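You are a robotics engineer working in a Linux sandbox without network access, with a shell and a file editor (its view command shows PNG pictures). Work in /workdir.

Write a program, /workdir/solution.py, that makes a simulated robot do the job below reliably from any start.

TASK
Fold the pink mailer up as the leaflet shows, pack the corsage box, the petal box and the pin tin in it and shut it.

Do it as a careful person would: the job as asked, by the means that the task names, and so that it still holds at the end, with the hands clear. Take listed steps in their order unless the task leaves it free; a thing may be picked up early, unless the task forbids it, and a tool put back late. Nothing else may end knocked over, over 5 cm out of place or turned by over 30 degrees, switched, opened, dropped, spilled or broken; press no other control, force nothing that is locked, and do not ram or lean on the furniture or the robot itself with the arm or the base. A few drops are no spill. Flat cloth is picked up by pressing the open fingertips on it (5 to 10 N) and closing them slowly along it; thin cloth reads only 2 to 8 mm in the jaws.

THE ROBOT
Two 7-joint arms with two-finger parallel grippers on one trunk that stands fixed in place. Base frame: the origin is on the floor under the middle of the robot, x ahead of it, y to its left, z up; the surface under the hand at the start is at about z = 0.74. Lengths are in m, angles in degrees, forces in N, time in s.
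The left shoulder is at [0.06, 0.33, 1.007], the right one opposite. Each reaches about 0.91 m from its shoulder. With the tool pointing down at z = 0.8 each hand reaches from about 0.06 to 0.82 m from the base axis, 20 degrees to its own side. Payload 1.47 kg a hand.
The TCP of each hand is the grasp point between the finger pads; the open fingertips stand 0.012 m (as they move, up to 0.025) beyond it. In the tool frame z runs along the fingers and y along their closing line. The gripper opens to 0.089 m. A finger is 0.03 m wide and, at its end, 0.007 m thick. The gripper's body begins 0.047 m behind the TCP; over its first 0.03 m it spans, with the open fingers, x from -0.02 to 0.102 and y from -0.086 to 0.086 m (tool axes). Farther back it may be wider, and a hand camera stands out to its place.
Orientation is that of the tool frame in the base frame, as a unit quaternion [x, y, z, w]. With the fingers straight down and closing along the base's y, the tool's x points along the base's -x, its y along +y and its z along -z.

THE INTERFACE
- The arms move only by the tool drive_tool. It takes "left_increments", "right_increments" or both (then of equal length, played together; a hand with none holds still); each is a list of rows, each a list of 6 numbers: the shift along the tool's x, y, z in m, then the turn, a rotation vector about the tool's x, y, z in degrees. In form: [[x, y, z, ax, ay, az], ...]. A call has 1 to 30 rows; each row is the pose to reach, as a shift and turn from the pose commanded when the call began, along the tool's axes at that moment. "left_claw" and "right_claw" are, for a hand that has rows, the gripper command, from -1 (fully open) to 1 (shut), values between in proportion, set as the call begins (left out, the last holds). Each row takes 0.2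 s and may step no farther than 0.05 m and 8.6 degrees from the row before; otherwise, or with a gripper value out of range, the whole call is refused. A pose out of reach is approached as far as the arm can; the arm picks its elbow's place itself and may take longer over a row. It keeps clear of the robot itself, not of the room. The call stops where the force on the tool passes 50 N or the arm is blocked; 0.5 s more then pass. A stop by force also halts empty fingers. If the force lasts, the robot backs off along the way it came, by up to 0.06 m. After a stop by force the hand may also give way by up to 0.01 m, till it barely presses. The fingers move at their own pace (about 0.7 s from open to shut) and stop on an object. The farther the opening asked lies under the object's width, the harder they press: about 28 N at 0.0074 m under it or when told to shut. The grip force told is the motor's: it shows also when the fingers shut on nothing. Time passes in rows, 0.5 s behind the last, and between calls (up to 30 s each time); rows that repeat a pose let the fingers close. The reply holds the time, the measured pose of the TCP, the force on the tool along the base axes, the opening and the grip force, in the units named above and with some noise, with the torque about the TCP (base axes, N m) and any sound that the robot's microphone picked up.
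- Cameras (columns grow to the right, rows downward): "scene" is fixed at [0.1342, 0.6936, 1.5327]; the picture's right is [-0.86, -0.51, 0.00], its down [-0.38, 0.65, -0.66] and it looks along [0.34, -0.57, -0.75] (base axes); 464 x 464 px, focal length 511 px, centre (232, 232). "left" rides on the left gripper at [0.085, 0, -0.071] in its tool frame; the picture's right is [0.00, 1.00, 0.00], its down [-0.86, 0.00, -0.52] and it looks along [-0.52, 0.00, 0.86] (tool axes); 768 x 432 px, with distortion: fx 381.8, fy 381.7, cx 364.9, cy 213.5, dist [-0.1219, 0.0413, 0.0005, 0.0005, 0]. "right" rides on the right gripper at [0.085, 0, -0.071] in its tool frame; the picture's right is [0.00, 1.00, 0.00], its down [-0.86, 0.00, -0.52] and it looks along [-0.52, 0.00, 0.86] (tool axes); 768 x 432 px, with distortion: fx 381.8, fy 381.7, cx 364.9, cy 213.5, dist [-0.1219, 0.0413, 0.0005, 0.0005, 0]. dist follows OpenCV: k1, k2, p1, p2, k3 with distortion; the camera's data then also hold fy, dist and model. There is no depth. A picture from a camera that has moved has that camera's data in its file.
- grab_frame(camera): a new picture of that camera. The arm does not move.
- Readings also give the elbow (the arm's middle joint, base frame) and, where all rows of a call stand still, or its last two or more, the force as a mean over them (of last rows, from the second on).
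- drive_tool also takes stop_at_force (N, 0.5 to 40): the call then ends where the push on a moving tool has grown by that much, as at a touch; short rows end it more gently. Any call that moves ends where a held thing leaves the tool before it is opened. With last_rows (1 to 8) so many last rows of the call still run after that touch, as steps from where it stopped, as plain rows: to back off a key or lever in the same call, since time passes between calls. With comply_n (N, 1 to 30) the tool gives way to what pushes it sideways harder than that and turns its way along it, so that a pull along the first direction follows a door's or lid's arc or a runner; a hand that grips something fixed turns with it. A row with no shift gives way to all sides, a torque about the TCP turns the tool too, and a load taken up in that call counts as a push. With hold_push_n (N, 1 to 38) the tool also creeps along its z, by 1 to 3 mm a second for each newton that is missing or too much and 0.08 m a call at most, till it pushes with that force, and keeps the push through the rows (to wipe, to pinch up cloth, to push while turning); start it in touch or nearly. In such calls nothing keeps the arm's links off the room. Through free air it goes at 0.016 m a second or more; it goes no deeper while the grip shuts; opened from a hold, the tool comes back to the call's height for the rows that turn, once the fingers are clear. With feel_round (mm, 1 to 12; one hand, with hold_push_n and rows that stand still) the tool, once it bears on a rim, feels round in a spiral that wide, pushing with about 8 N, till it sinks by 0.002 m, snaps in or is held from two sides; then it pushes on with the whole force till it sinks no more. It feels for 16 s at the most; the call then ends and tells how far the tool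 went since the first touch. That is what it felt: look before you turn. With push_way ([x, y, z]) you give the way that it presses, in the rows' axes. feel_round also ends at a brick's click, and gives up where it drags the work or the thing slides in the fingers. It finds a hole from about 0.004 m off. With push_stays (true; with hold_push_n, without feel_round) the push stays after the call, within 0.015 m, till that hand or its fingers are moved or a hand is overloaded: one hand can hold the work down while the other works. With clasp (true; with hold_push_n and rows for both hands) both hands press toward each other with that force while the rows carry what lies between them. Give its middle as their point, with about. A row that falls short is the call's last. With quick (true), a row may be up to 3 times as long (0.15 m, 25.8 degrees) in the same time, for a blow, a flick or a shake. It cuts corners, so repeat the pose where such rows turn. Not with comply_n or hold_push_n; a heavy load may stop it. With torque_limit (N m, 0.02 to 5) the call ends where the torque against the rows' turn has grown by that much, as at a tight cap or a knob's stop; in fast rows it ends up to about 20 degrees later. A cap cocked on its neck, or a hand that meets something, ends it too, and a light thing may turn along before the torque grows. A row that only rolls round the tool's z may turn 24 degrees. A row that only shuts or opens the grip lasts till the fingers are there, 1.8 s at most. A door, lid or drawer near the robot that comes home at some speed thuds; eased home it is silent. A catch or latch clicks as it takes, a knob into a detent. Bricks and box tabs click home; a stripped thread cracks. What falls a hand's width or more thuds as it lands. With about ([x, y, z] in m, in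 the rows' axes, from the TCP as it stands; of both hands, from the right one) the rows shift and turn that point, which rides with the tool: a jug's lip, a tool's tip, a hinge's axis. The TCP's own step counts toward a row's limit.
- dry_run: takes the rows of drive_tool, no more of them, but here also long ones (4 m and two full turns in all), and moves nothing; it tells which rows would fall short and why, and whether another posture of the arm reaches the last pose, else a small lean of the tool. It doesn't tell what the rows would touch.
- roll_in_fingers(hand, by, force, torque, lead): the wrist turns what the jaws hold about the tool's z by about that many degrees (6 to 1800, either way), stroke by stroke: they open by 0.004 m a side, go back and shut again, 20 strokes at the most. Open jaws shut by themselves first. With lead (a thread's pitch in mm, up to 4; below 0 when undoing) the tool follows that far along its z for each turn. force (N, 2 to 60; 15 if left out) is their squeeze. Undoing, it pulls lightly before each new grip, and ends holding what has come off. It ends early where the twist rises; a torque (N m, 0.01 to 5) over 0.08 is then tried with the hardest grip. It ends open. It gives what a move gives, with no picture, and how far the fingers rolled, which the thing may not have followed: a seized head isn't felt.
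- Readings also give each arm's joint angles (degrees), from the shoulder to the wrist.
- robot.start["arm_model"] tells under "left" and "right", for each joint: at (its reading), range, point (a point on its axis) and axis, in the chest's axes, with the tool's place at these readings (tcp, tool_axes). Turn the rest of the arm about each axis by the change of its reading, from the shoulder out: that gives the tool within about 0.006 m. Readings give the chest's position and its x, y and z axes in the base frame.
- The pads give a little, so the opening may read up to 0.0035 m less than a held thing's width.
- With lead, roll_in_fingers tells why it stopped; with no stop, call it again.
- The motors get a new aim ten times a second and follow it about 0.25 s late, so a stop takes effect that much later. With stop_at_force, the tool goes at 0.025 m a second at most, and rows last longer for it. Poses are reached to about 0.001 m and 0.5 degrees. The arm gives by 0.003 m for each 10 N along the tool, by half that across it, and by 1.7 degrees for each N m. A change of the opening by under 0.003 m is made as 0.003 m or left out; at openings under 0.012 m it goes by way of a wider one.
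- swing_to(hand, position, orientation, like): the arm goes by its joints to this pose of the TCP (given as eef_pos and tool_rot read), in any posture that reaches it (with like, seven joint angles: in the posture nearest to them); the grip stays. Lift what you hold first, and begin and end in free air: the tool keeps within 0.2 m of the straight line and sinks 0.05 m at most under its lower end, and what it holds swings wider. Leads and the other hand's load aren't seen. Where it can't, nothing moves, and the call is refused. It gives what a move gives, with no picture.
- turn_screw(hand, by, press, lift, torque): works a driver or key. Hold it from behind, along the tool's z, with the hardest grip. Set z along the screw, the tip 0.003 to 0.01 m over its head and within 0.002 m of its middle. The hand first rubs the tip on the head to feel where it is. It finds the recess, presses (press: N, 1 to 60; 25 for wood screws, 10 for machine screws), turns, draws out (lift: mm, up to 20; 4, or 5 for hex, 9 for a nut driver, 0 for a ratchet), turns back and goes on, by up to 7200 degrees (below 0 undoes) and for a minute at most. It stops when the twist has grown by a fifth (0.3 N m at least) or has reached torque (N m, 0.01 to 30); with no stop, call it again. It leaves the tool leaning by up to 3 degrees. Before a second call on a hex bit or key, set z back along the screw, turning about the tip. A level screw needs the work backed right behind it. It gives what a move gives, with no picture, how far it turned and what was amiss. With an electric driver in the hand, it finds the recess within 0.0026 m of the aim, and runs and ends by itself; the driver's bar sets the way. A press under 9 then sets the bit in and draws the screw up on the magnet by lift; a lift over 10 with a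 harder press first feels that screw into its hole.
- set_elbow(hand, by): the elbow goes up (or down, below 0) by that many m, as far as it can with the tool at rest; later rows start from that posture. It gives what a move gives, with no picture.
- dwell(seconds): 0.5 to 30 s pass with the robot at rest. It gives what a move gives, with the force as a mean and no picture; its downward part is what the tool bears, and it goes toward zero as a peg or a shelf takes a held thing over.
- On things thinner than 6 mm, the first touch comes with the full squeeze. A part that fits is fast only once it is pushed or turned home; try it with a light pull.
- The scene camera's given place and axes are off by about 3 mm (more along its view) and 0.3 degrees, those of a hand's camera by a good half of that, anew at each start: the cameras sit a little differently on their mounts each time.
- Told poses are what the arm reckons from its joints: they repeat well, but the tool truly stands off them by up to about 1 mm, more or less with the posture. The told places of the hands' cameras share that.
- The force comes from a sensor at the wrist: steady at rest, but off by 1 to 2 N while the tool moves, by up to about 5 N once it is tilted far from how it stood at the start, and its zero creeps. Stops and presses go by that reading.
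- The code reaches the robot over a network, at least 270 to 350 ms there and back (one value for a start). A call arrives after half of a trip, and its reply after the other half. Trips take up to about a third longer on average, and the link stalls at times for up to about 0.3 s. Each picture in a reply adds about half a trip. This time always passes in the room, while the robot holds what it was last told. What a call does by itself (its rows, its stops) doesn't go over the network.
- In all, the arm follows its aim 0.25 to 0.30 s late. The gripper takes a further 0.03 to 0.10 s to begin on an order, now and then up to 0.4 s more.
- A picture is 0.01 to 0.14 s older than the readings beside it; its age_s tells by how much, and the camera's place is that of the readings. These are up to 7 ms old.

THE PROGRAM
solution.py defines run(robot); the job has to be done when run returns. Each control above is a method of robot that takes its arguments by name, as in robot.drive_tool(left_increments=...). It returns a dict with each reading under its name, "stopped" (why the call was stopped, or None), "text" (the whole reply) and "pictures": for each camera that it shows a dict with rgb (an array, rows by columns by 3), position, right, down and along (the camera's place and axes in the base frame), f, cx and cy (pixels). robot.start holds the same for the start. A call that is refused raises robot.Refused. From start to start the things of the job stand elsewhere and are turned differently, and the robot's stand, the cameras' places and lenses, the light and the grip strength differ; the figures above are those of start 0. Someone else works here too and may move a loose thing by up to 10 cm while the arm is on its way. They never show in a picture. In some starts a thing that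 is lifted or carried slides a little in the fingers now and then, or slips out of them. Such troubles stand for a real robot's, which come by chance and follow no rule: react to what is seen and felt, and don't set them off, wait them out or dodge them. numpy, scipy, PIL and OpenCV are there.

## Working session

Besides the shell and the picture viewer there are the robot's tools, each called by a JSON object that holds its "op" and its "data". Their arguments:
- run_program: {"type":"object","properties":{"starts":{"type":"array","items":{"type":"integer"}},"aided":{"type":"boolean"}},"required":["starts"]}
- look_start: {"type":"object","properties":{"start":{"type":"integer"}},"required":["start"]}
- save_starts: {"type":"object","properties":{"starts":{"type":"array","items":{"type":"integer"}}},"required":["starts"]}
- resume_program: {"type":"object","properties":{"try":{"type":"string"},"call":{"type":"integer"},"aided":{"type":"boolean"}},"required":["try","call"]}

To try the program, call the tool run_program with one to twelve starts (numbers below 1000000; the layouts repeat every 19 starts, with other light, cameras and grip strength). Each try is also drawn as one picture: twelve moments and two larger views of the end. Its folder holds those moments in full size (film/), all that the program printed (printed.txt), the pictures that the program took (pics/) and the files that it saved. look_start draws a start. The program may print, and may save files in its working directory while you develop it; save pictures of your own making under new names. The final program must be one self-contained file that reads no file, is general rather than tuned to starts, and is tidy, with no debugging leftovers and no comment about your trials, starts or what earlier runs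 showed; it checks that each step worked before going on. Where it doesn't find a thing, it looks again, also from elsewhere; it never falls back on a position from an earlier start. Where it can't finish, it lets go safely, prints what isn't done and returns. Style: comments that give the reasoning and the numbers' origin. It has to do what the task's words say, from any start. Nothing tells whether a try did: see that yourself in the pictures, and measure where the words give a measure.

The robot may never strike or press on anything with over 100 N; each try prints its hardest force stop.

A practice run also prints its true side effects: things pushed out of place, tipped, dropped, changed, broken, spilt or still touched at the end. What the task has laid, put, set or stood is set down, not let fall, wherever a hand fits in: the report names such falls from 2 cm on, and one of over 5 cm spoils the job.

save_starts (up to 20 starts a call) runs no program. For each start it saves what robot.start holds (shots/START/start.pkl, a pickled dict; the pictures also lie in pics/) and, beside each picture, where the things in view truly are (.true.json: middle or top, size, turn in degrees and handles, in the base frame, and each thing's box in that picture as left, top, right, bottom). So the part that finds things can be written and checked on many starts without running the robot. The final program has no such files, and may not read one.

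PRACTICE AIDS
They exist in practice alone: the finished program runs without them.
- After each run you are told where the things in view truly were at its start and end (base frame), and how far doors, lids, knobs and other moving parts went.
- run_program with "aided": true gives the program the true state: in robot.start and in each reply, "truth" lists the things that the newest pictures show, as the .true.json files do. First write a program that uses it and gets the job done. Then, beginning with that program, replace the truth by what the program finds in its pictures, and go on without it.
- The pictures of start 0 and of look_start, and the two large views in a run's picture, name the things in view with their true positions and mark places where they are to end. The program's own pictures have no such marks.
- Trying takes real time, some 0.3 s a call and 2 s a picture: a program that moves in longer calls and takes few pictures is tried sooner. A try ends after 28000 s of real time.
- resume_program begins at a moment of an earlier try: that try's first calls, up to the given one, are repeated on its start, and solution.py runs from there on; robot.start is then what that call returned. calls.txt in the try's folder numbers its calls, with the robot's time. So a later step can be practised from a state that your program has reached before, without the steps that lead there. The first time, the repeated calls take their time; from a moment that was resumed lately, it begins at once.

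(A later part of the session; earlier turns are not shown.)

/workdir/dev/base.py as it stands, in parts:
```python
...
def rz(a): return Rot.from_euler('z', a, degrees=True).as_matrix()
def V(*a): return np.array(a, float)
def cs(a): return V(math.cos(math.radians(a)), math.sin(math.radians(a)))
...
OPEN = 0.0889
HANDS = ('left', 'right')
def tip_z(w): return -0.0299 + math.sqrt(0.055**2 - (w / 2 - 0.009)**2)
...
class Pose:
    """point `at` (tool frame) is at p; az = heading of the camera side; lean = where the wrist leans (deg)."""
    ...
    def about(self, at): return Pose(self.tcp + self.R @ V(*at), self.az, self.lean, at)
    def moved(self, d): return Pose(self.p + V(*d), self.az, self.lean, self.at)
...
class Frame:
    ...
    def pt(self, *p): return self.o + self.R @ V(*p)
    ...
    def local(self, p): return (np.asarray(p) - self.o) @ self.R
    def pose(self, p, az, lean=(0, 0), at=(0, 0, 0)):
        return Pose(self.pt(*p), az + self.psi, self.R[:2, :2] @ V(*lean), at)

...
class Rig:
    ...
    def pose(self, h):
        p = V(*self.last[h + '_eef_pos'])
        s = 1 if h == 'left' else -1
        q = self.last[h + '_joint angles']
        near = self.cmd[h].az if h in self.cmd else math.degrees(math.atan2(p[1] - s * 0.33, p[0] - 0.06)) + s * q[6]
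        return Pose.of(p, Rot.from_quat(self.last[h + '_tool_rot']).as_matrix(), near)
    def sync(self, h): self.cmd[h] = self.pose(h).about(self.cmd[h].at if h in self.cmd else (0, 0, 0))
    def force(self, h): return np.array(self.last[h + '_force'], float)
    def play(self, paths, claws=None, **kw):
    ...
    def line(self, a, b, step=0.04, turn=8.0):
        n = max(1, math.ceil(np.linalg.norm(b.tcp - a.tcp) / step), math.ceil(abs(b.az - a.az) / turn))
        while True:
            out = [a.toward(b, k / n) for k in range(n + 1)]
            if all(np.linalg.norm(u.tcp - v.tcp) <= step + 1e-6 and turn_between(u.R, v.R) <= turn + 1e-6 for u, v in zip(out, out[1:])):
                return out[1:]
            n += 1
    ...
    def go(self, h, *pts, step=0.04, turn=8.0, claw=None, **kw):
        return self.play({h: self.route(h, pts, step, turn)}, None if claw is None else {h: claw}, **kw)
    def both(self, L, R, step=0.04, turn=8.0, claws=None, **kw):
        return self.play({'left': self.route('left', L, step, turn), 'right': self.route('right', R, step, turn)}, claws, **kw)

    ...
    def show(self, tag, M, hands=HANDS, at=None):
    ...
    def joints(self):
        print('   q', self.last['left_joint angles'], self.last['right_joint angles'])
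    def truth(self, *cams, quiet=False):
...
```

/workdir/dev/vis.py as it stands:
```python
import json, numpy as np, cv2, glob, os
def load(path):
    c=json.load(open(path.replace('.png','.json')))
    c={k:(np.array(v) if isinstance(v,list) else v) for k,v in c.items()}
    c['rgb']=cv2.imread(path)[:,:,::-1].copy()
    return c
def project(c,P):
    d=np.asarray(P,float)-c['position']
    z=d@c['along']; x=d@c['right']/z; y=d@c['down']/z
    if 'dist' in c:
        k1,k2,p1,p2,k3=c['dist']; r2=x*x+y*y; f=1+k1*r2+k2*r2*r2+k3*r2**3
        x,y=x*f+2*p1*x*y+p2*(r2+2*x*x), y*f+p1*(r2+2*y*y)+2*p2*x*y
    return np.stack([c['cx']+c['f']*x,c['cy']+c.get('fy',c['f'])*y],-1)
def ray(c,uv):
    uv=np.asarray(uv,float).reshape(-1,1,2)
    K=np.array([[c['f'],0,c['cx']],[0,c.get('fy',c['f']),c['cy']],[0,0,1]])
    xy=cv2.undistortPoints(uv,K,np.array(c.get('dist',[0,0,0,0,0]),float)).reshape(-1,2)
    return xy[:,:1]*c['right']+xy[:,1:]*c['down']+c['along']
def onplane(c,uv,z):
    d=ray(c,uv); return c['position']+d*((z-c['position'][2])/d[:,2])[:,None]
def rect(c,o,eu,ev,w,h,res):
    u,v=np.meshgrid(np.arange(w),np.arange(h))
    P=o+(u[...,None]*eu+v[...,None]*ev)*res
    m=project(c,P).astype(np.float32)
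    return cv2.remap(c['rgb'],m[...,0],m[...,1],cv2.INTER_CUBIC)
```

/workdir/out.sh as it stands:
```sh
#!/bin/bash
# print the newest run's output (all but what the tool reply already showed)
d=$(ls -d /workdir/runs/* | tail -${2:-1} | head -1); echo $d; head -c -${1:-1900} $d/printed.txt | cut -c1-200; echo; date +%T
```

View /workdir/pics/top.png

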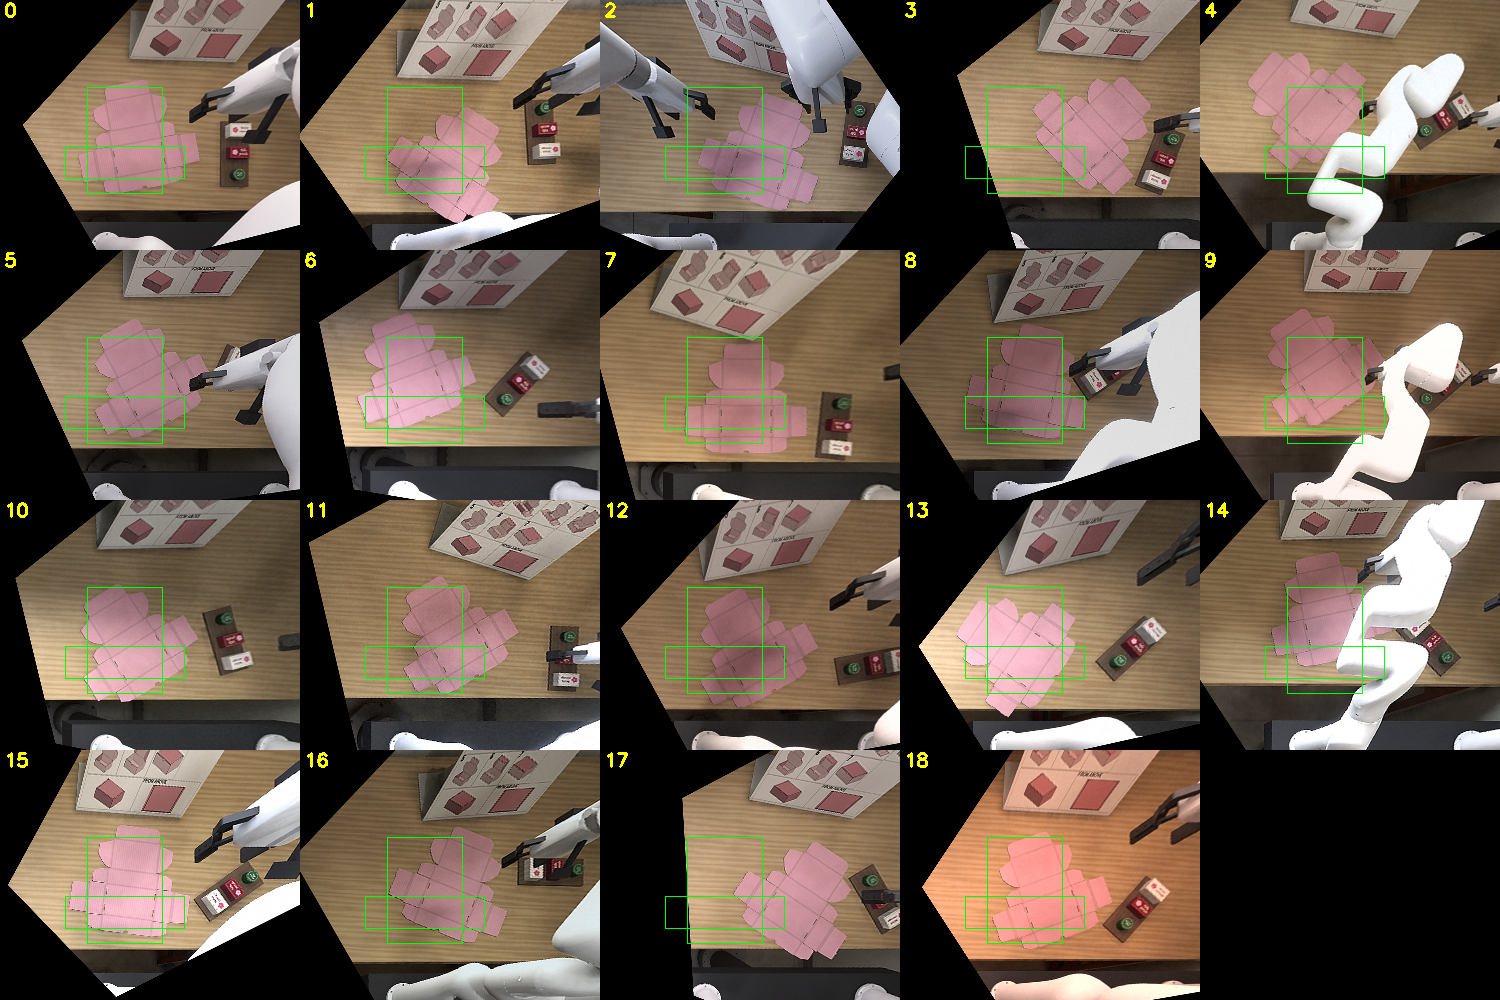

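```bash
cd /workdir
cat > dev/e3.py <<'E'
import pickle
def ang(g, n):
    for t in g.last['truth']:
        if t['name'] == 'pink mailer ' + n: return t['now']
def frame(T):
    c = T['pink mailer']['centre']; return Frame(c[0], c[1], (T['pink mailer']['yaw'] + 270) % 360 - 180)
def run(robot):
    g = Rig(robot)
    M = Frame(0.4192, 0.2, 10.6)
    for h in HANDS:
        try: g.last = robot.set_elbow(hand=h, by=0.2)
        except robot.Refused as e: print(e)
    g.both([Pose((0.45, 0.28, 1.0), 0), Pose((0.45, 0.28, 1.0), 90, (0, 45))], [Pose((0.45, -0.1, 0.95), 90), Pose((0.45, 0.03, 0.82), 90, (0, -14))])
    out = []
    for az, cl in ((90, -1), (90, 1), (0, 1)):
        g.go('right', *[Pose((0.45, 0.03, 0.82), az, (0, -14))] * 6, claw=cl)
        p = robot.grab_frame(camera='left')['pictures']['left']
        q = g.pose('right'); out.append((p, q.tcp, q.R))
    pickle.dump(out, open('grip.pkl', 'wb'))
    g.joints()
    TO = (0, 0, tip_z(OPEN))
    H = lambda M, z, lean=(0, 0): M.pose((-0.005, 0.02, z), 0, lean, TO)
    g.both([Pose((0.45, 0.28, 1.0), 0), H(M, 0.1), H(M, 0.02)], [Pose((0.4, -0.2, 1.0), 0)])
    g.go('left', H(M, -0.005), step=0.003, stop_at_force=4); g.show('touch', M, ['left'])
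    z0 = M.local(g.cmd['left'].p)[2]
    g.go('left', H(M, z0 - 0.003)); g.show('press', M, ['left'])
    N = Frame(0.206 + 0.1245 - 0.025, 0.2, 0)
    g.go('left', H(N, z0 - 0.003), step=0.01, turn=2); g.show('drag', N, ['left'])
    M = frame(g.truth('scene', 'left'))
    g.go('left', H(N, z0 + 0.01))
    HL = lambda z: M.pose((-0.015, 0.03, z), 0, (22, 0), (0.015, 0, tip_z(OPEN)))
    g.go('left', HL(0.012)); g.go('left', HL(-0.005), step=0.003, stop_at_force=4); g.show('touch', M, ['left'])
    z0 = M.local(g.cmd['left'].p)[2]
    g.go('left', HL(z0 - 0.005)); g.show('press', M, ['left'])
    Y = -0.05
    AT = (0.015, 0, tip_z(0))
    def F(th, rho=0.052):
        c, s = cs(th)
        return M.pose((-0.0615 - rho * c - 0.0015 * s, Y, 0.0015 + rho * s - 0.0015 * c), 0, (-50, 0), AT)
    A = M.pose((-0.135, Y, -0.012), 0, (-50, 0), AT)
    g.go('right', A.moved((0, -0.1, 0.12)), A.moved((0, 0, 0.06)), A.moved((0, 0, 0.035)), claw=1); g.show('A', M); g.joints()
    g.truth('scene', 'right')
    g.go('right', A, step=0.005, stop_at_force=5); g.show('A', M)
    g.go('right', F(-11), step=0.005); g.show('in', M)
    at = -10
    for th in (0, 20, 40, 60, 75, 90, 105, 115):
        g.go('right', *[F(t) for t in np.arange(at + 5, th + 0.1, 5)], F(th), step=0.01); at = th
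        g.show('th%d' % th, M)
        if th >= 60:
            g.go('right', *[F(t) for t in np.arange(th - 8, th - 41, -8)], step=0.01); at = th - 40
            g.show('  back', M, ['right'])
    g.truth('left', 'scene')
    g.last = robot.dwell(seconds=5); g.show('later', M, [])
E
cat dev/base.py dev/e3.py > solution.py
```

```text
(no output)
```

{"op": "run_program", "data": {"starts": [0], "aided": true}}

```text
start 0: the program ran to its end; ended at 91 s after 41 calls; force stops 3, the hardest at 69 N; side effects: mailer is still touched; picture: runs/011_start0/film.png
truly, at the start (base frame, m): pink mailer middle [0.419, 0.2, 0.741], turned -79.0 degrees; corsage box middle [0.517, -0.177, 0.756], turned -90.0 degrees; pink mailer inside top [0.423, 0.201, 0.743], turned -79.0 degrees; petal box middle [0.432, -0.177, 0.755], turned -90.0 degrees; pin tin middle [0.347, -0.177, 0.754], turned -90.0 degrees; order board middle [0.432, -0.177, 0.743], turned -90.0 degrees; pink mailer front wall middle [0.328, 0.183, 0.741], turned to 0.0 degrees (shut 90.0, open 0.0); pink mailer back wall middle [0.511, 0.217, 0.741], turned to -0.0 degrees (shut 90.0, open 0.0); pink mailer left outer wall middle [0.394, 0.333, 0.741], turned to 0.0 degrees (shut 90.0, open 0.0); pink mailer left front ear middle [0.306, 0.309, 0.741], turned to -0.0 degrees (shut 90.0, open 0.0); pink mailer right outer wall middle [0.444, 0.067, 0.741], turned to 0.0 degrees (shut 90.0, open 0.0); pink mailer left back ear middle [0.486, 0.342, 0.741], turned to 0.0 degrees (shut 90.0, open 0.0); pink mailer left wall top middle [0.388, 0.367, 0.741], turned to 0.0 degrees (shut 90.0, open 0.0); pink mailer right front ear middle [0.352, 0.058, 0.741], turned to -0.0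 degrees (shut 90.0, open 0.0); pink mailer right back ear middle [0.533, 0.092, 0.741], turned to 0.0 degrees (shut 90.0, open 0.0); pink mailer right wall top middle [0.45, 0.033, 0.741], turned to 0.0 degrees (shut 90.0, open 0.0)
truly, at the end (base frame, m): pink mailer middle [0.355, 0.194, 0.741], turned -82.0 degrees; pink mailer inside top [0.359, 0.195, 0.743], turned -82.0 degrees; pink mailer front wall middle [0.263, 0.182, 0.742], turned to 0.0 degrees (shut 90.0, open 0.0); pink mailer right front ear middle [0.281, 0.056, 0.742], turned to 0.2 degrees (shut 90.0, open 0.0); pink mailer left outer wall middle [0.337, 0.328, 0.741], turned to 0.0 degrees (shut 90.0, open 0.0); pink mailer left front ear middle [0.247, 0.308, 0.742], turned to 0.0 degrees (shut 90.0, open 0.0); pink mailer back wall middle [0.447, 0.207, 0.741], turned to -0.0 degrees (shut 90.0, open 0.0); pink mailer left wall top middle [0.332, 0.363, 0.741], turned to 0.0 degrees (shut 90.0, open 0.0); pink mailer right outer wall middle [0.373, 0.061, 0.741], turned to 0.0 degrees (shut 90.0, open 0.0); pink mailer left back ear middle [0.428, 0.333, 0.742], turned to 0.0 degrees (shut 90.0, open 0.0); pink mailer right wall top middle [0.378, 0.026, 0.742], turned to -0.0 degrees (shut 90.0, open 0.0); pink mailer left inner wall middle [0.327, 0.397, 0.742], turned to 0.0 degrees (shut 90.0, open 0.0); pink mailer right inner wall middle [0.383, -0.008, 0.741], turned to 0.0 degrees (shut 90.0, open 0.0); pink mailer right back ear middle [0.463, 0.081, 0.742], turned to 0.0 degrees (shut 90.0, open 0.0); pink mailer lid middle [0.538, 0.22, 0.741], turned to -0.0 degrees (shut 90.0, open 0.0); pink mailer left lid wing middle [0.523, 0.334, 0.742], turned to 0.0 degrees (shut 90.0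, open 0.0)
truly, parts that move: pink mailer front wall turns from 90 (shut) to 0 (open) degrees: 0 at the start, 0 to 0.1 on the way, 0 at the end; pink mailer back wall turns from 90 (shut) to 0 (open) degrees: -0 at the start, -0 to -0 on the way, -0 at the end; pink mailer left outer wall turns from 90 (shut) to 0 (open) degrees: 0 at the start, 0 to 0 on the way, 0 at the end; pink mailer left front ear turns from 90 (shut) to 0 (open) degrees: -0 at the start, -0 to -0 on the way, 0 at the end; pink mailer right outer wall turns from 90 (shut) to 0 (open) degrees: 0 at the start, 0 to 0 on the way, 0 at the end; pink mailer left back ear turns from 90 (shut) to 0 (open) degrees: 0 at the start, 0 to 0.1 on the way, 0 at the end; pink mailer left wall top turns from 90 (shut) to 0 (open) degrees: 0 at the start, 0 to 0 on the way, 0 at the end; pink mailer right front ear turns from 90 (shut) to 0 (open) degrees: -0 at the start, -0 to 0.2 on the way, 0.2 at the end
F=[-0.6 -0.1  0.5] w=0.0 | 
stopped: stopped in row 6 (right hand): the force on the tool passed its limit at 50 N (the readings are from after the stop); the commanded pose is now the measured one
in         t=52.3 | l p=[-14.8  29.7   2.7] e=[ 0.2 -0.3  4.6] F=[-1.3  0.4  0.5] w=88.8 | r p=[-136.9  -45.4   19.8] e=[0. 0. 0.] F=[-2.2 -1.3  2.5] w=0.0 | 
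stopped: stopped in row 4 (right hand): the force on the tool passed its limit at 69 N (the readings are from after the stop); the commanded pose is now the measured one
th0        t=53.9 | l p=[-14.8  29.9   2.7] e=[ 0.2 -0.1  4.6] F=[-1.4  1.   2.2] w=88.8 | r p=[-137.   -44.3   19.9] e=[0. 0. 0.] F=[-0.8  0.1  0.3] w=1.2 | 
stopped: stopped in row 4 (right hand): the force on the tool passed its limit at 57 N (the readings are from after the stop); the commanded pose is now the measured one
th20       t=55.6 | l p=[-14.9  29.8   2.7] e=[ 0.1 -0.2  4.6] F=[-1.3  0.5  0.3] w=88.8 | r p=[-136.7  -42.6   19.7] e=[0. 0. 0.] F=[-2.9 -1.9  3.8] w=1.6 | 
th40       t=58.8 | l p=[-14.9  30.    2.7] e=[ 0.1 -0.   4.6] F=[-1.6  0.8  1.3] w=88.8 | r p=[-102.   -49.9   33.2] e=[ 0.3  0.1 -0.6] F=[-0.  -0.2  0. ] w=1.2 | 
th60       t=60.7 | l p=[-14.8  30.    2.7] e=[ 0.2 -0.   4.6] F=[-1.7  0.5  1.5] w=88.8 | r p=[-88.5 -49.3  45.4] e=[ 0.3  0.7 -0.4] F=[ 0.1 -0.2  0.3] w=1.2 | 
  back     t=62.6 | r p=[-109.5  -48.6   23.1] e=[1.4 1.4 5.2] F=[ 0.6 -3.4 13. ] w=1.6 | 
th75       t=66.0 | l p=[-14.7  29.8   2.7] e=[ 0.3 -0.2  4.6] F=[-1.4  0.4  1.2] w=88.8 | r p=[-76.  -49.5  51.1] e=[ 0.4  0.5 -0.2] F=[0. 0. 0.] w=1.2 | 
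  back     t=67.9 | r p=[-105.   -49.2   29.7] e=[-0.   0.8 -0.4] F=[-0.1  0.3  0.2] w=1.2 | 
th90       t=71.3 | l p=[-14.7  29.8   2.7] e=[ 0.3 -0.2  4.6] F=[-1.6  0.2  1.1] w=88.8 | r p=[-62.8 -50.   53.1] e=[ 0.2  0.  -0.4] F=[-0.1  0.   0. ] w=1.2 | 
  back     t=73.2 | r p=[-96.6 -49.4  40. ] e=[-0.5  0.6 -0.4] F=[-0.1  0.   0.2] w=1.2 | 
th105      t=76.7 | l p=[-14.7  29.8   2.7] e=[ 0.3 -0.2  4.6] F=[-1.6  0.5  1.2] w=88.8 | r p=[-49.6 -49.4  51.4] e=[-0.2  0.6 -0.8] F=[-0.2  0.   0.1] w=1.2 | 
  back     t=78.6 | r p=[-85.3 -49.2  47.4] e=[-0.4  0.8 -0.6] F=[-0.1  0.   0.1] w=1.2 | 
th115      t=81.8 | l p=[-14.7  29.8   2.7] e=[ 0.3 -0.2  4.6] F=[-1.3  0.3  1. ] w=88.8 | r p=[-40.2 -49.2  48.8] e=[ 0.7  0.8 -0.5] F=[-0.1  0.1  0.2] w=1.2 | 
  back     t=83.7 | r p=[-76.9 -49.3  50.6] e=[-0.5  0.7 -0.7] F=[0.2 0.2 0.2] w=1.2 | 
   T ([0.355, 0.194, 0.741], -82.0, 0) 
later      t=90.7 |
```

```bash
cd /workdir && ./out.sh
```

```text
/workdir/runs/011_start0
   q [-3.0, -9.8, -12.6, 129.3, 41.9, 78.4, 59.2] [18.2, 19.7, 22.3, 122.9, 7.0, 30.1, 33.1]
touch      t=30.6 | l p=[-4.7 19.1  2.7] e=[0. 0. 0.] F=[-0.3  0.5  0.8] w=88.8 | 
press      t=31.9 | l p=[-4.4 20.   2.4] e=[ 0.6 -0.   2.7] F=[-2.7 -0.6  7.4] w=89.2 | 
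drag       t=35.2 | l p=[-2.8 20.1  2.3] e=[2.2 0.1 2.6] F=[ 2.5 -0.3  6.9] w=89.2 | 
   T ([0.355, 0.194, 0.742], -82.0, 0) 
touch      t=41.0 | l p=[-15.1  30.6   3.1] e=[0. 0. 0.] F=[-0.9  0.   0. ] w=88.8 | 
press      t=42.3 | l p=[-14.9  30.    2.2] e=[ 0.1 -0.   4.1] F=[-5.3  1.6 13. ] w=89.2 | 
A          t=47.6 | l p=[-14.8  29.9   2.1] e=[ 0.2 -0.1  4. ] F=[-5.1  1.3 12.9] w=89.2 | r p=[-135.1  -50.8   23.2] e=[-0.1 -0.8  0.2] F=[-0.3 -0.1 -0.1] w=0.0 | 
   q [11.6, 6.5, 5.3, 148.4, 11.6, 45.9, 15.3] [65.2, 27.8, 26.5, 128.9, -83.6, 61.5, 148.3]
   T ([0.354, 0.194, 0.741], -82.0, 0) 
A          t=50.2 | l p=[-14.7  29.9   2.7] e=[ 0.3 -0.1  4.6] F=[-1.4  1.   1.3] w=88.8 | r p=[-135.5  -50.9   21.9] e=[0. 0. 0.] F=[-0.6 -0.1  0.5] w=0.0 | 
stopped: stopped in row 6 (right hand): the force on the tool passed its limit at 50 N (the readings are from after the stop); the commanded pose is now the measured one
in         t=52.3 | l p=[-14.8  29.7   2.7] e=[ 0.2 -0.3  4.6] F=[-1.3  0.4  0.5] w=88.8 | r p=[-136.9  -45.4   19.8] e=[0. 0. 0.] F=[-2.2 -1.3  2.5] w=0.0 | 
stopped: stopped in row 4 (right hand): the force on the tool passed its limit at 69 N (the readings are from after the stop); the commanded pose is now the measured one
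th0        t=53.9 | l p=[-14.8  29.9   2.7] e=[ 0.2 -0.1  4.6] F=[-1.4  1

17:12:29
```

```bash
cd /workdir && ls runs/011_start0 runs/011_start0/pics && cat > dev/grip.py <<'E'
import sys,pickle; sys.path.insert(0,'dev')
from vis import *
D=pickle.load(open(glob.glob('runs/011_start0/**/grip.pkl',recursive=True)[0],'rb'))
ims=[]
for (p,t,R),ax in zip(D,(1,1,0)):
    p={k:(np.array(v) if isinstance(v,(list,tuple)) else v) for k,v in p.items()}
    # which tool axis lies across the view
    ax=0 if abs(R[:,0]@p['along'])<0.5 else 1
    W=0.13; res=0.0005
    im=rect(p,t-W*R[:,ax]-0.26*R[:,2],R[:,ax],R[:,2],int(2*W/res),int(0.30/res),res)
    im=np.ascontiguousarray(np.clip((im/255.)**0.6*255,0,255).astype(np.uint8))
    for k in range(-120,121,20):
        u=int((k/1000+W)/res); cv2.line(im,(u,0),(u,600),(0,255,255) if k==0 else (0,160,0),1); cv2.putText(im,str(k),(u-12,595),0,0.35,(255,0,0),1)
    for k in range(-240,41,20):
        v=int((k/1000+0.26)/res); cv2.line(im,(0,v),(520,v),(0,255,255) if k==0 else (0,160,0),1); cv2.putText(im,str(k),(0,v),0,0.35,(255,0,0),1)
    cv2.putText(im,'xy'[ax],(40,20),0,0.7,(255,0,0),2)
    ims.append(im)
cv2.imwrite('pics/grip.png',np.hstack(ims)[:,:,::-1])
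E
python3 dev/grip.py
```

```text
runs/011_start0:
calls.txt
film
film.png
grip.pkl
pics
printed.txt
solution.py

runs/011_start0/pics:
000_left.json
000_left.png
000_right.json
000_right.png
000_scene.json
000_scene.png
007_left.json
007_left.png
010_left.json
010_left.png
012_left.json
012_left.png
020_scene.json
020_scene.png
021_left.json
021_left.png
029_scene.json
029_scene.png
030_right.json
030_right.png
052_left.json
052_left.png
053_scene.json
053_scene.png
```

View /workdir/pics/grip.png

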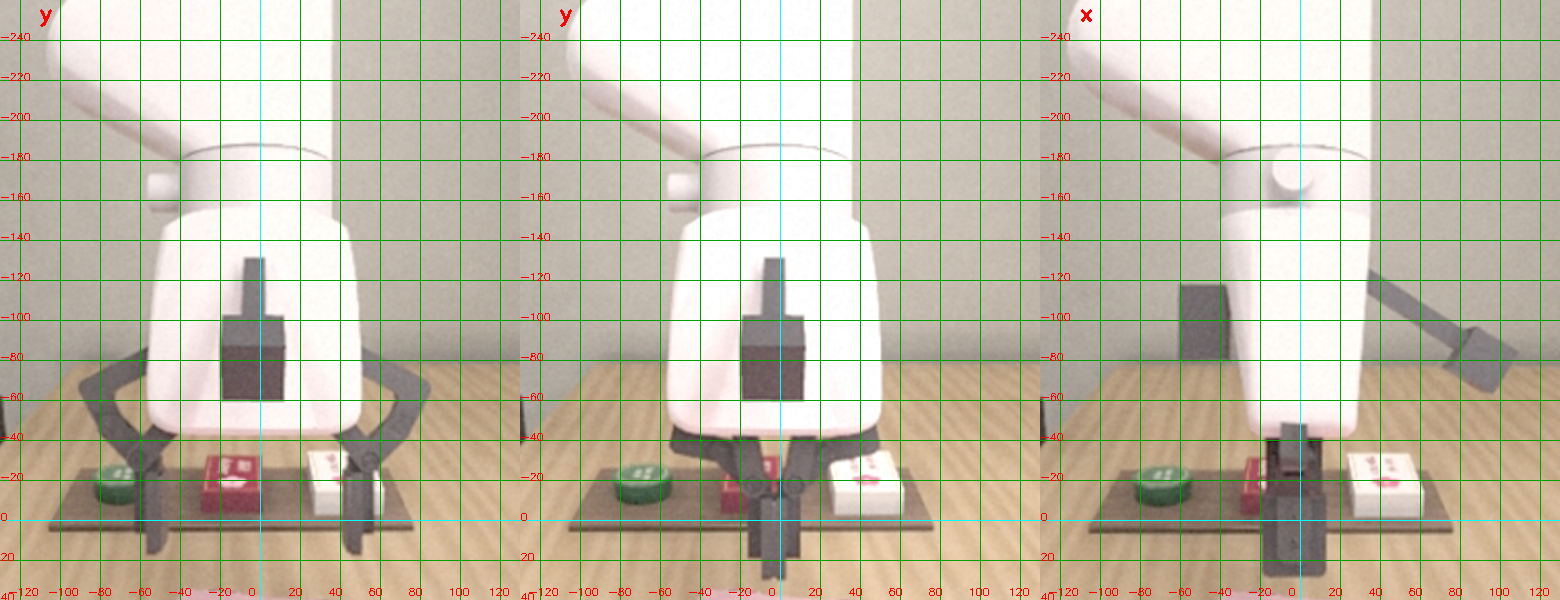

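View /workdir/runs/011_start0/film.png

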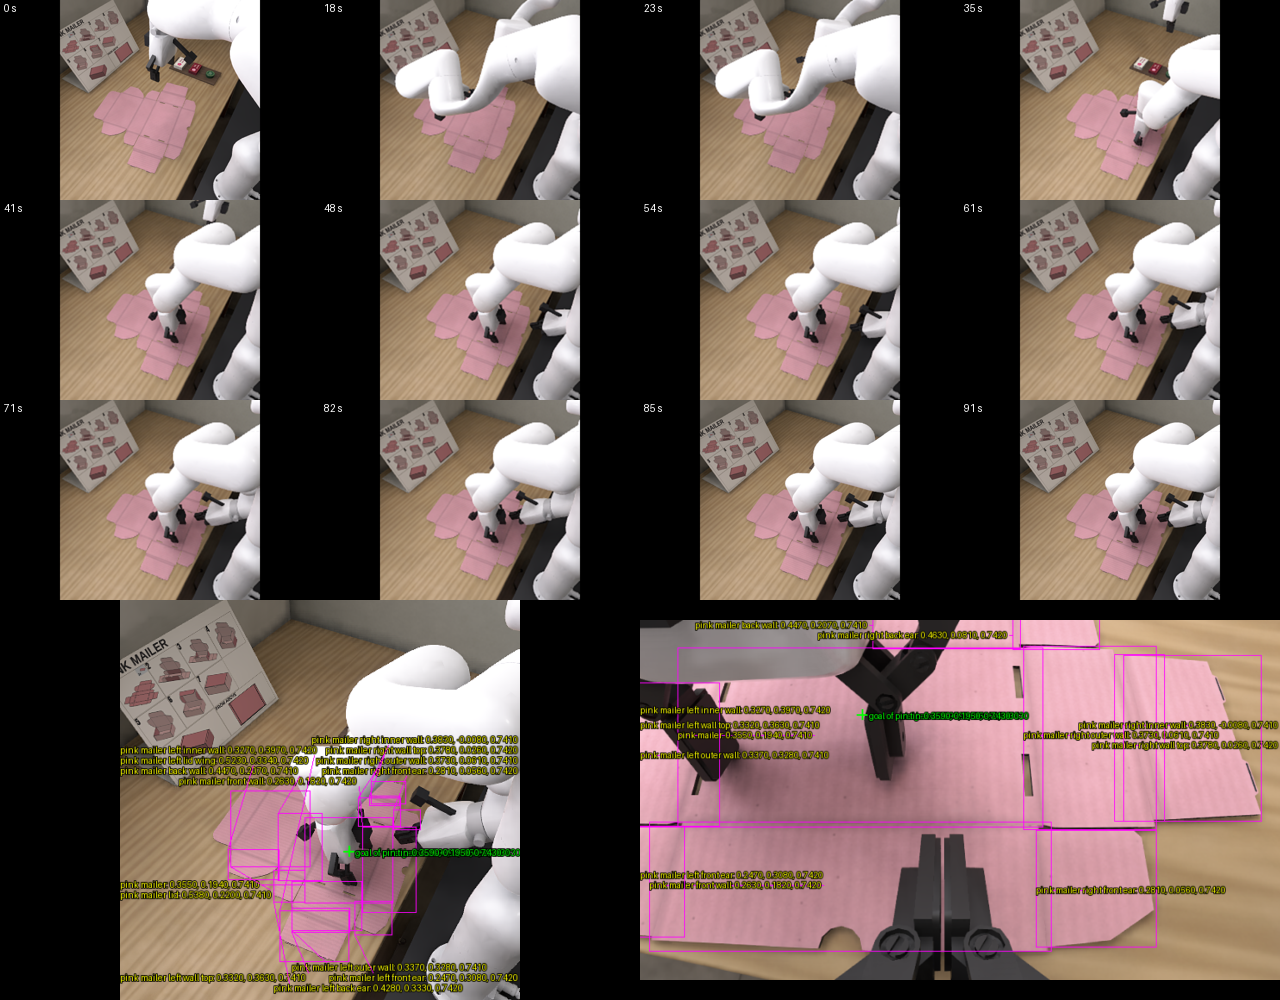

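```bash
cd /workdir
cat >> dev/base.py <<'E'
def ang(g, n):
    for t in g.last['truth']:
        if t['name'] == 'pink mailer ' + n: return t['now']
def frame(T):
    if isinstance(T, list): T = {t['name']: t for t in T}
    c = T['pink mailer']['centre']; return Frame(c[0], c[1], (T['pink mailer']['yaw'] + 270) % 360 - 180)
def where(g):
    for t in g.last.get('truth', []):
        if t['name'] == 'pink mailer': return t['centre'], (t['yaw'] + 270) % 360 - 180, t['tilt']
E
cat > dev/e4.py <<'E'
def run(robot):
    g = Rig(robot)
    M = Frame(0.4192, 0.2, 10.6)
    g.last = robot.set_elbow(hand='right', by=0.2)
    TO = (0, 0, tip_z(OPEN))
    H = lambda M, z: M.pose((0.0, 0.0, z), 0, (0, 0), TO)
    g.both([Pose((0.4, 0.2, 0.95), -90), H(M, 0.1), H(M, 0.01)], [Pose((0.35, -0.2, 0.95), 90), Pose((0.18, -0.1, 0.9), 0)])
    g.truth('right', 'scene', 'left')
    g.go('left', H(M, 0.003)); g.show('touch', M, ['left'])
    def drag(x, y, psi, n, step, turn):
        N = Frame(x, y, psi)
        z = N.local(g.cmd['left'].p)[2]
        g.go('left', H(N, z), step=step, turn=turn, hold_push_n=n); g.sync('left'); g.show('drag', N, ['left']); print('   ', where(g), 'hand', x, y, psi)
    g.play({'left': [g.cmd['left']] * 5}, hold_push_n=12); g.sync('left'); g.show('press', M, ['left'])
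    drag(0.4192, 0.26, 10.6, 12, 0.004, 1)
    drag(0.36, 0.26, 10.6, 12, 0.004, 1)
    drag(0.42, 0.26, 10.6, 12, 0.01, 1)
    drag(0.42, 0.26, 30, 12, 0.01, 2)
    drag(0.42, 0.20, 10, 12, 0.004, 2)
    drag(0.42, 0.26, 10, 5, 0.004, 2)
    drag(0.36, 0.26, 10, 22, 0.004, 2)
    g.go('left', g.cmd['left'].moved((0, 0, 0.03)))
    M = frame(g.last['truth'])
    print('end press')
    H = lambda M, z: M.pose((0.0, -0.09, z), 90, (0, 0), TO)
    g.go('left', H(M, 0.03), H(M, 0.003))
    g.play({'left': [g.cmd['left']] * 5}, hold_push_n=12); g.sync('left'); g.show('press', M, ['left'])
    c = M.pt(0, -0.09, 0); p = M.psi + 20
    N = c + rz(p) @ V(0, 0.09, 0)
    drag(N[0], N[1], p, 12, 0.004, 2)
    g.go('left', g.cmd['left'].moved((0, 0, 0.03)))
E
cat dev/base.py dev/e4.py > solution.py
```

```text
(no output)
```

{"op": "run_program", "data": {"starts": [0], "aided": true}}

```text
start 0: the program ran to its end; ended at 48 s after 19 calls; force stops 2, the hardest at 50 N; side effects: none; picture: runs/012_start0/film.png
truly, at the start (base frame, m): pink mailer middle [0.419, 0.2, 0.741], turned -79.0 degrees; corsage box middle [0.517, -0.177, 0.756], turned -90.0 degrees; pink mailer inside top [0.423, 0.201, 0.743], turned -79.0 degrees; petal box middle [0.432, -0.177, 0.755], turned -90.0 degrees; pin tin middle [0.347, -0.177, 0.754], turned -90.0 degrees; order board middle [0.432, -0.177, 0.743], turned -90.0 degrees; pink mailer front wall middle [0.328, 0.183, 0.741], turned to 0.0 degrees (shut 90.0, open 0.0); pink mailer back wall middle [0.511, 0.217, 0.741], turned to -0.0 degrees (shut 90.0, open 0.0); pink mailer left outer wall middle [0.394, 0.333, 0.741], turned to 0.0 degrees (shut 90.0, open 0.0); pink mailer left front ear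 middle [0.306, 0.309, 0.741], turned to -0.0 degrees (shut 90.0, open 0.0); pink mailer right outer wall middle [0.444, 0.067, 0.741], turned to 0.0 degrees (shut 90.0, open 0.0); pink mailer left back ear middle [0.486, 0.342, 0.741], turned to 0.0 degrees (shut 90.0, open 0.0); pink mailer left wall top middle [0.388, 0.367, 0.741], turned to 0.0 degrees (shut 90.0, open 0.0); pink mailer right front ear middle [0.352, 0.058, 0.741], turned to -0.0 degrees (shut 90.0, open 0.0); pink mailer right back ear middle [0.533, 0.092, 0.741], turned to 0.0 degrees (shut 90.0, open 0.0); pink mailer right wall top middle [0.45, 0.033, 0.741], turned to 0.0 degrees (shut 90.0, open 0.0)
truly, at the end (base frame, m): pink mailer middle [0.396, 0.231, 0.742], turned -74.0 degrees; pink mailer inside top [0.4, 0.232, 0.743], turned -74.0 degrees; pin tin middle [0.347, -0.177, 0.754], turned -90.0 degrees; pink mailer right outer wall middle [0.434, 0.101, 0.742], turned to 0.0 degrees (shut 90.0, open 0.0); pink mailer right wall top middle [0.444, 0.068, 0.742], turned to 0.0 degrees (shut 90.0, open 0.0); pink mailer right back ear middle [0.52, 0.134, 0.742], turned to 0.5 degrees (shut 90.0, open 0.0); pink mailer right front ear middle [0.344, 0.083, 0.742], turned to 0.0 degrees (shut 90.0, open 0.0); pink mailer right inner wall middle [0.454, 0.035, 0.742], turned to -0.0 degrees (shut 90.0, open 0.0); pink mailer back wall middle [0.485, 0.257, 0.741], turned to 0.0 degrees (shut 90.0, open 0.0); pink mailer front wall middle [0.307, 0.204, 0.742], turned to 0.3 degrees (shut 90.0, open 0.0); pink mailer right lid wing middle [0.607, 0.172, 0.742], turned to 0.4 degrees (shut 90.0, open 0.0); pink mailer lid middle [0.573, 0.283, 0.742], turned to 0.0 degrees (shut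 90.0, open 0.0); pink mailer left outer wall middle [0.358, 0.36, 0.742], turned to 0.0 degrees (shut 90.0, open 0.0); pink mailer left back ear middle [0.448, 0.379, 0.742], turned to 0.1 degrees (shut 90.0, open 0.0); pink mailer left front ear middle [0.272, 0.327, 0.742], turned to 0.3 degrees (shut 90.0, open 0.0); pink mailer left wall top middle [0.348, 0.394, 0.742], turned to -0.0 degrees (shut 90.0, open 0.0)
truly, parts that move: pink mailer front wall turns from 90 (shut) to 0 (open) degrees: 0 at the start, 0 to 0.3 on the way, 0.3 at the end; pink mailer back wall turns from 90 (shut) to 0 (open) degrees: -0 at the start, -0 to 0.1 on the way, 0 at the end; pink mailer left outer wall turns from 90 (shut) to 0 (open) degrees: 0 at the start, 0 to 0.2 on the way, 0 at the end; pink mailer left front ear turns from 90 (shut) to 0 (open) degrees: -0 at the start, -0 to 0.3 on the way, 0.3 at the end; pink mailer right outer wall turns from 90 (shut) to 0 (open) degrees: 0 at the start, 0 to 0.3 on the way, 0 at the end; pink mailer left back ear turns from 90 (shut) to 0 (open) degrees: 0 at the start, 0 to 0.1 on the way, 0.1 at the end; pink mailer left wall top turns from 90 (shut) to 0 (open) degrees: 0 at the start, 0 to 0 on the way, -0 at the end; pink mailer right front ear turns from 90 (shut) to 0 (open) degrees: -0 at the start, -0 to -0 on the way, 0 at the end
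   T ([0.419, 0.2, 0.741], -79.0, 0) 
touch      t=11.1 | l p=[ 0.2 -0.3  2.8] e=[ 0.2 -0.3 -0.2] F=[-0.1 -0.1  0.2] w=88.8 | 
press      t=13.0 | l p=[ 0.3 -0.5  2.4] e=[0. 0. 0.] F=[-3.9  2.1 10.5] w=89.2 | 
drag       t=17.2 | l p=[ 1.8 -3.7  1.6] e=[0. 0. 0.] F=[-2.1 -4.8 12.3] w=89.9 | 
    ([0.425, 0.235, 0.741], 9.0, 0) hand 0.4192 0.26 10.6
drag       t=21.4 | l p=[ 3.7  1.1 -2.1] e=[0. 0. 0.] F=[ 4.3 -1.3 12.1] w=91.3 | 
    ([0.378, 0.237, 0.741], 10.0, 0) hand 0.36 0.26 10.6
stopped: stopped in row 4 (left hand): the force on the tool passed its limit at 50 N (the readings are from after the stop); the commanded pose is now the measured one
drag       t=23.1 | l p=[-40.2   8.5  -1.8] e=[0. 0. 0.] F=[-0.2 -0.2  3.3] w=90.4 | 
    ([0.39, 0.239, 0.741], 10.0, 0) hand 0.42 0.26 10.6
drag       t=26.1 | l p=[-0.5 -0.4 -3.4] e=[0. 0. 0.] F=[-3.9  1.3  9.2] w=91.3 | 
    ([0.419, 0.242, 0.741], 15.0, 0) hand 0.42 0.26 30
drag       t=30.0 | l p=[ 2.9  1.9 -3.7] e=[0. 0. 0.] F=[ 0.3  3.8 10. ] w=91.5 | 
    ([0.419, 0.208, 0.741], 12.0, 0) hand 0.42 0.2 10
drag       t=33.9 | l p=[-2.5 -1.9  2.3] e=[0. 0. 0.] F=[-1.7 -2.2  7. ] w=89.7 | 
    ([0.42, 0.23, 0.741], 11.0, 0) hand 0.42 0.26 10
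stopped: stopped in row 9 (left hand): the force on the tool passed its limit at 50 N (the readings are from after the stop); the commanded pose is now the measured one
drag       t=36.4 | l p=[39.4 -7.2  0.2] e=[0. 0. 0.] F=[-3.5  0.4  8. ] w=90.9 | RBE=0.5
    ([0.406, 0.231, 0.741], 11.0, 0) hand 0.36 0.26 10
end press
press      t=43.2 | l p=[  2.7 -90.5   2.5] e=[0. 0. 0.] F=[-2.4  2.8 10.7] w=89.2 | RBE=0.5 RLW=0.4
drag       t=46.3 | l p=[  2.4 -94.    1.5] e=[0. 0. 0.] F=[ 1.1 -1.6 11.3] w=90.4 | RBE=0.5 RLW=0.4
    ([0.397, 0.23, 0.741], 16.0, 0) hand 0.37781938284198413 0.21979861055290034 31.0
stopped: stopped in row 1 (left hand): the held thing left the tool; the commanded pose is now the measured one
```

```bash
cd /workdir && ./out.sh; ls runs/012*/pics
```

```text
/workdir/runs/012_start0
   T ([0.419, 0.2, 0.741], -79.0, 0) 

17:16:15
000_left.json
000_left.png
000_right.json
000_right.png
000_scene.json
000_scene.png
004_right.json
004_right.png
005_scene.json
005_scene.png
006_left.json
006_left.png
```

```bash
cd /workdir && python3 -c "
import sys; sys.path.insert(0,'dev')
from vis import *
c=load('runs/012_start0/pics/004_right.png'); print(c['position'])
im=np.ascontiguousarray(np.clip((c['rgb']/255.)**0.5*255,0,255).astype(np.uint8))
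for x in (0.14,0.16,0.18,0.2):
    p=project(c,[[x,y,0.74] for y in (-0.02,0.0)]).astype(int); cv2.line(im,tuple(p[0]),tuple(p[1]),(0,255,0),1); cv2.putText(im,str(x),tuple(p[0]),0,0.4,(0,255,0),1)
s=load('shots/7/pics/000_scene.png')
s2=np.clip((s['rgb']/255.)**0.5*255,0,255).astype(np.uint8)[:432]
cv2.imwrite('pics/gap.png',np.hstack([im,s2])[:,:,::-1])"
```

```text
[ 0.2653 -0.1004  0.9698]
```

View /workdir/pics/gap.png

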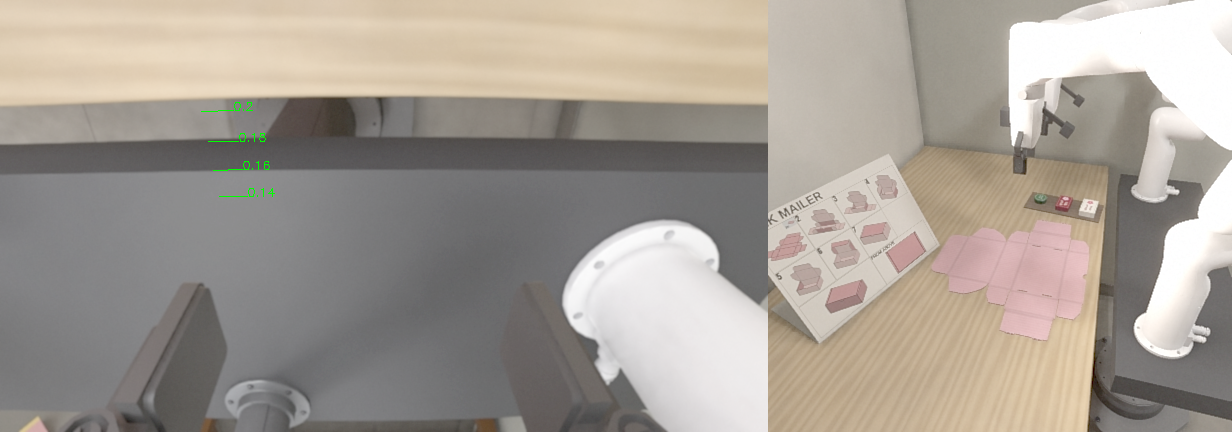

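```bash
cd /workdir
cat > dev/e5.py <<'E'
def run(robot):
    g = Rig(robot)
    M = Frame(0.4192, 0.2, 10.6)
    TO = (0, 0, tip_z(0))
    H = lambda M, z, az=-90: M.pose((0.0, 0.0, z), az, (0, 0), TO)
    g.go('left', Pose((0.4, 0.2, 0.95), -90), H(M, 0.1), claw=1)
    g.truth('left')
    g.go('left', H(M, 0.004))
    def drag(dx, dy, n, step, dz=0):
        a = V(*where(g)[0]); p = g.pose('left').tcp
        kw = dict(hold_push_n=n) if n else {}
        g.go('left', g.cmd['left'].moved((dx, dy, dz)), step=step, **kw)
        if n: g.sync('left')
        print('drag', dx, dy, n, step, 'hand', np.round((g.pose('left').tcp - p) * 1000, 1), 'blank', np.round((V(*where(g)[0]) - a) * 1000), where(g)[1], 'F', g.force('left'), 'z', round((g.pose('left').about(TO).p[2] - 0.74) * 1000, 1), 'w', g.last['left_opening'])
    g.play({'left': [g.cmd['left']] * 5}, hold_push_n=8); g.sync('left'); g.show('press', M, ['left'])
    drag(0, 0.04, 8, 0.004)
    drag(-0.04, 0, 8, 0.004)
    drag(0.04, 0, 8, 0.01)
    drag(0, -0.04, 4, 0.004)
    drag(0, 0.04, 4, 0.002)
    drag(0, -0.04, 15, 0.004)
    drag(0, 0.04, 0, 0.004)
    drag(0, -0.04, 0, 0.01)
    g.go('left', g.cmd['left'].moved((0, 0, 0.03)))
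    M = frame(g.last['truth'])
    print('edge push')
    P = lambda x, y, z: M.pose((x, y, z), -90, (0, 0), TO)
    g.go('left', P(0.085, 0.205, 0.03), P(0.085, 0.205, 0.004))
    g.go('left', P(0.085, 0.205, -0.004), step=0.002, stop_at_force=3); g.show('touch', M, ['left'])
    g.go('left', g.cmd['left'].moved((0, 0, 0.001)))
    drag(-0.04, 0, 0, 0.006)
    drag(-0.04, 0, 0, 0.01)
    g.go('left', g.cmd['left'].moved((0, 0, 0.03)))
E
cat dev/base.py dev/e5.py > solution.py
```

```text
(no output)
```

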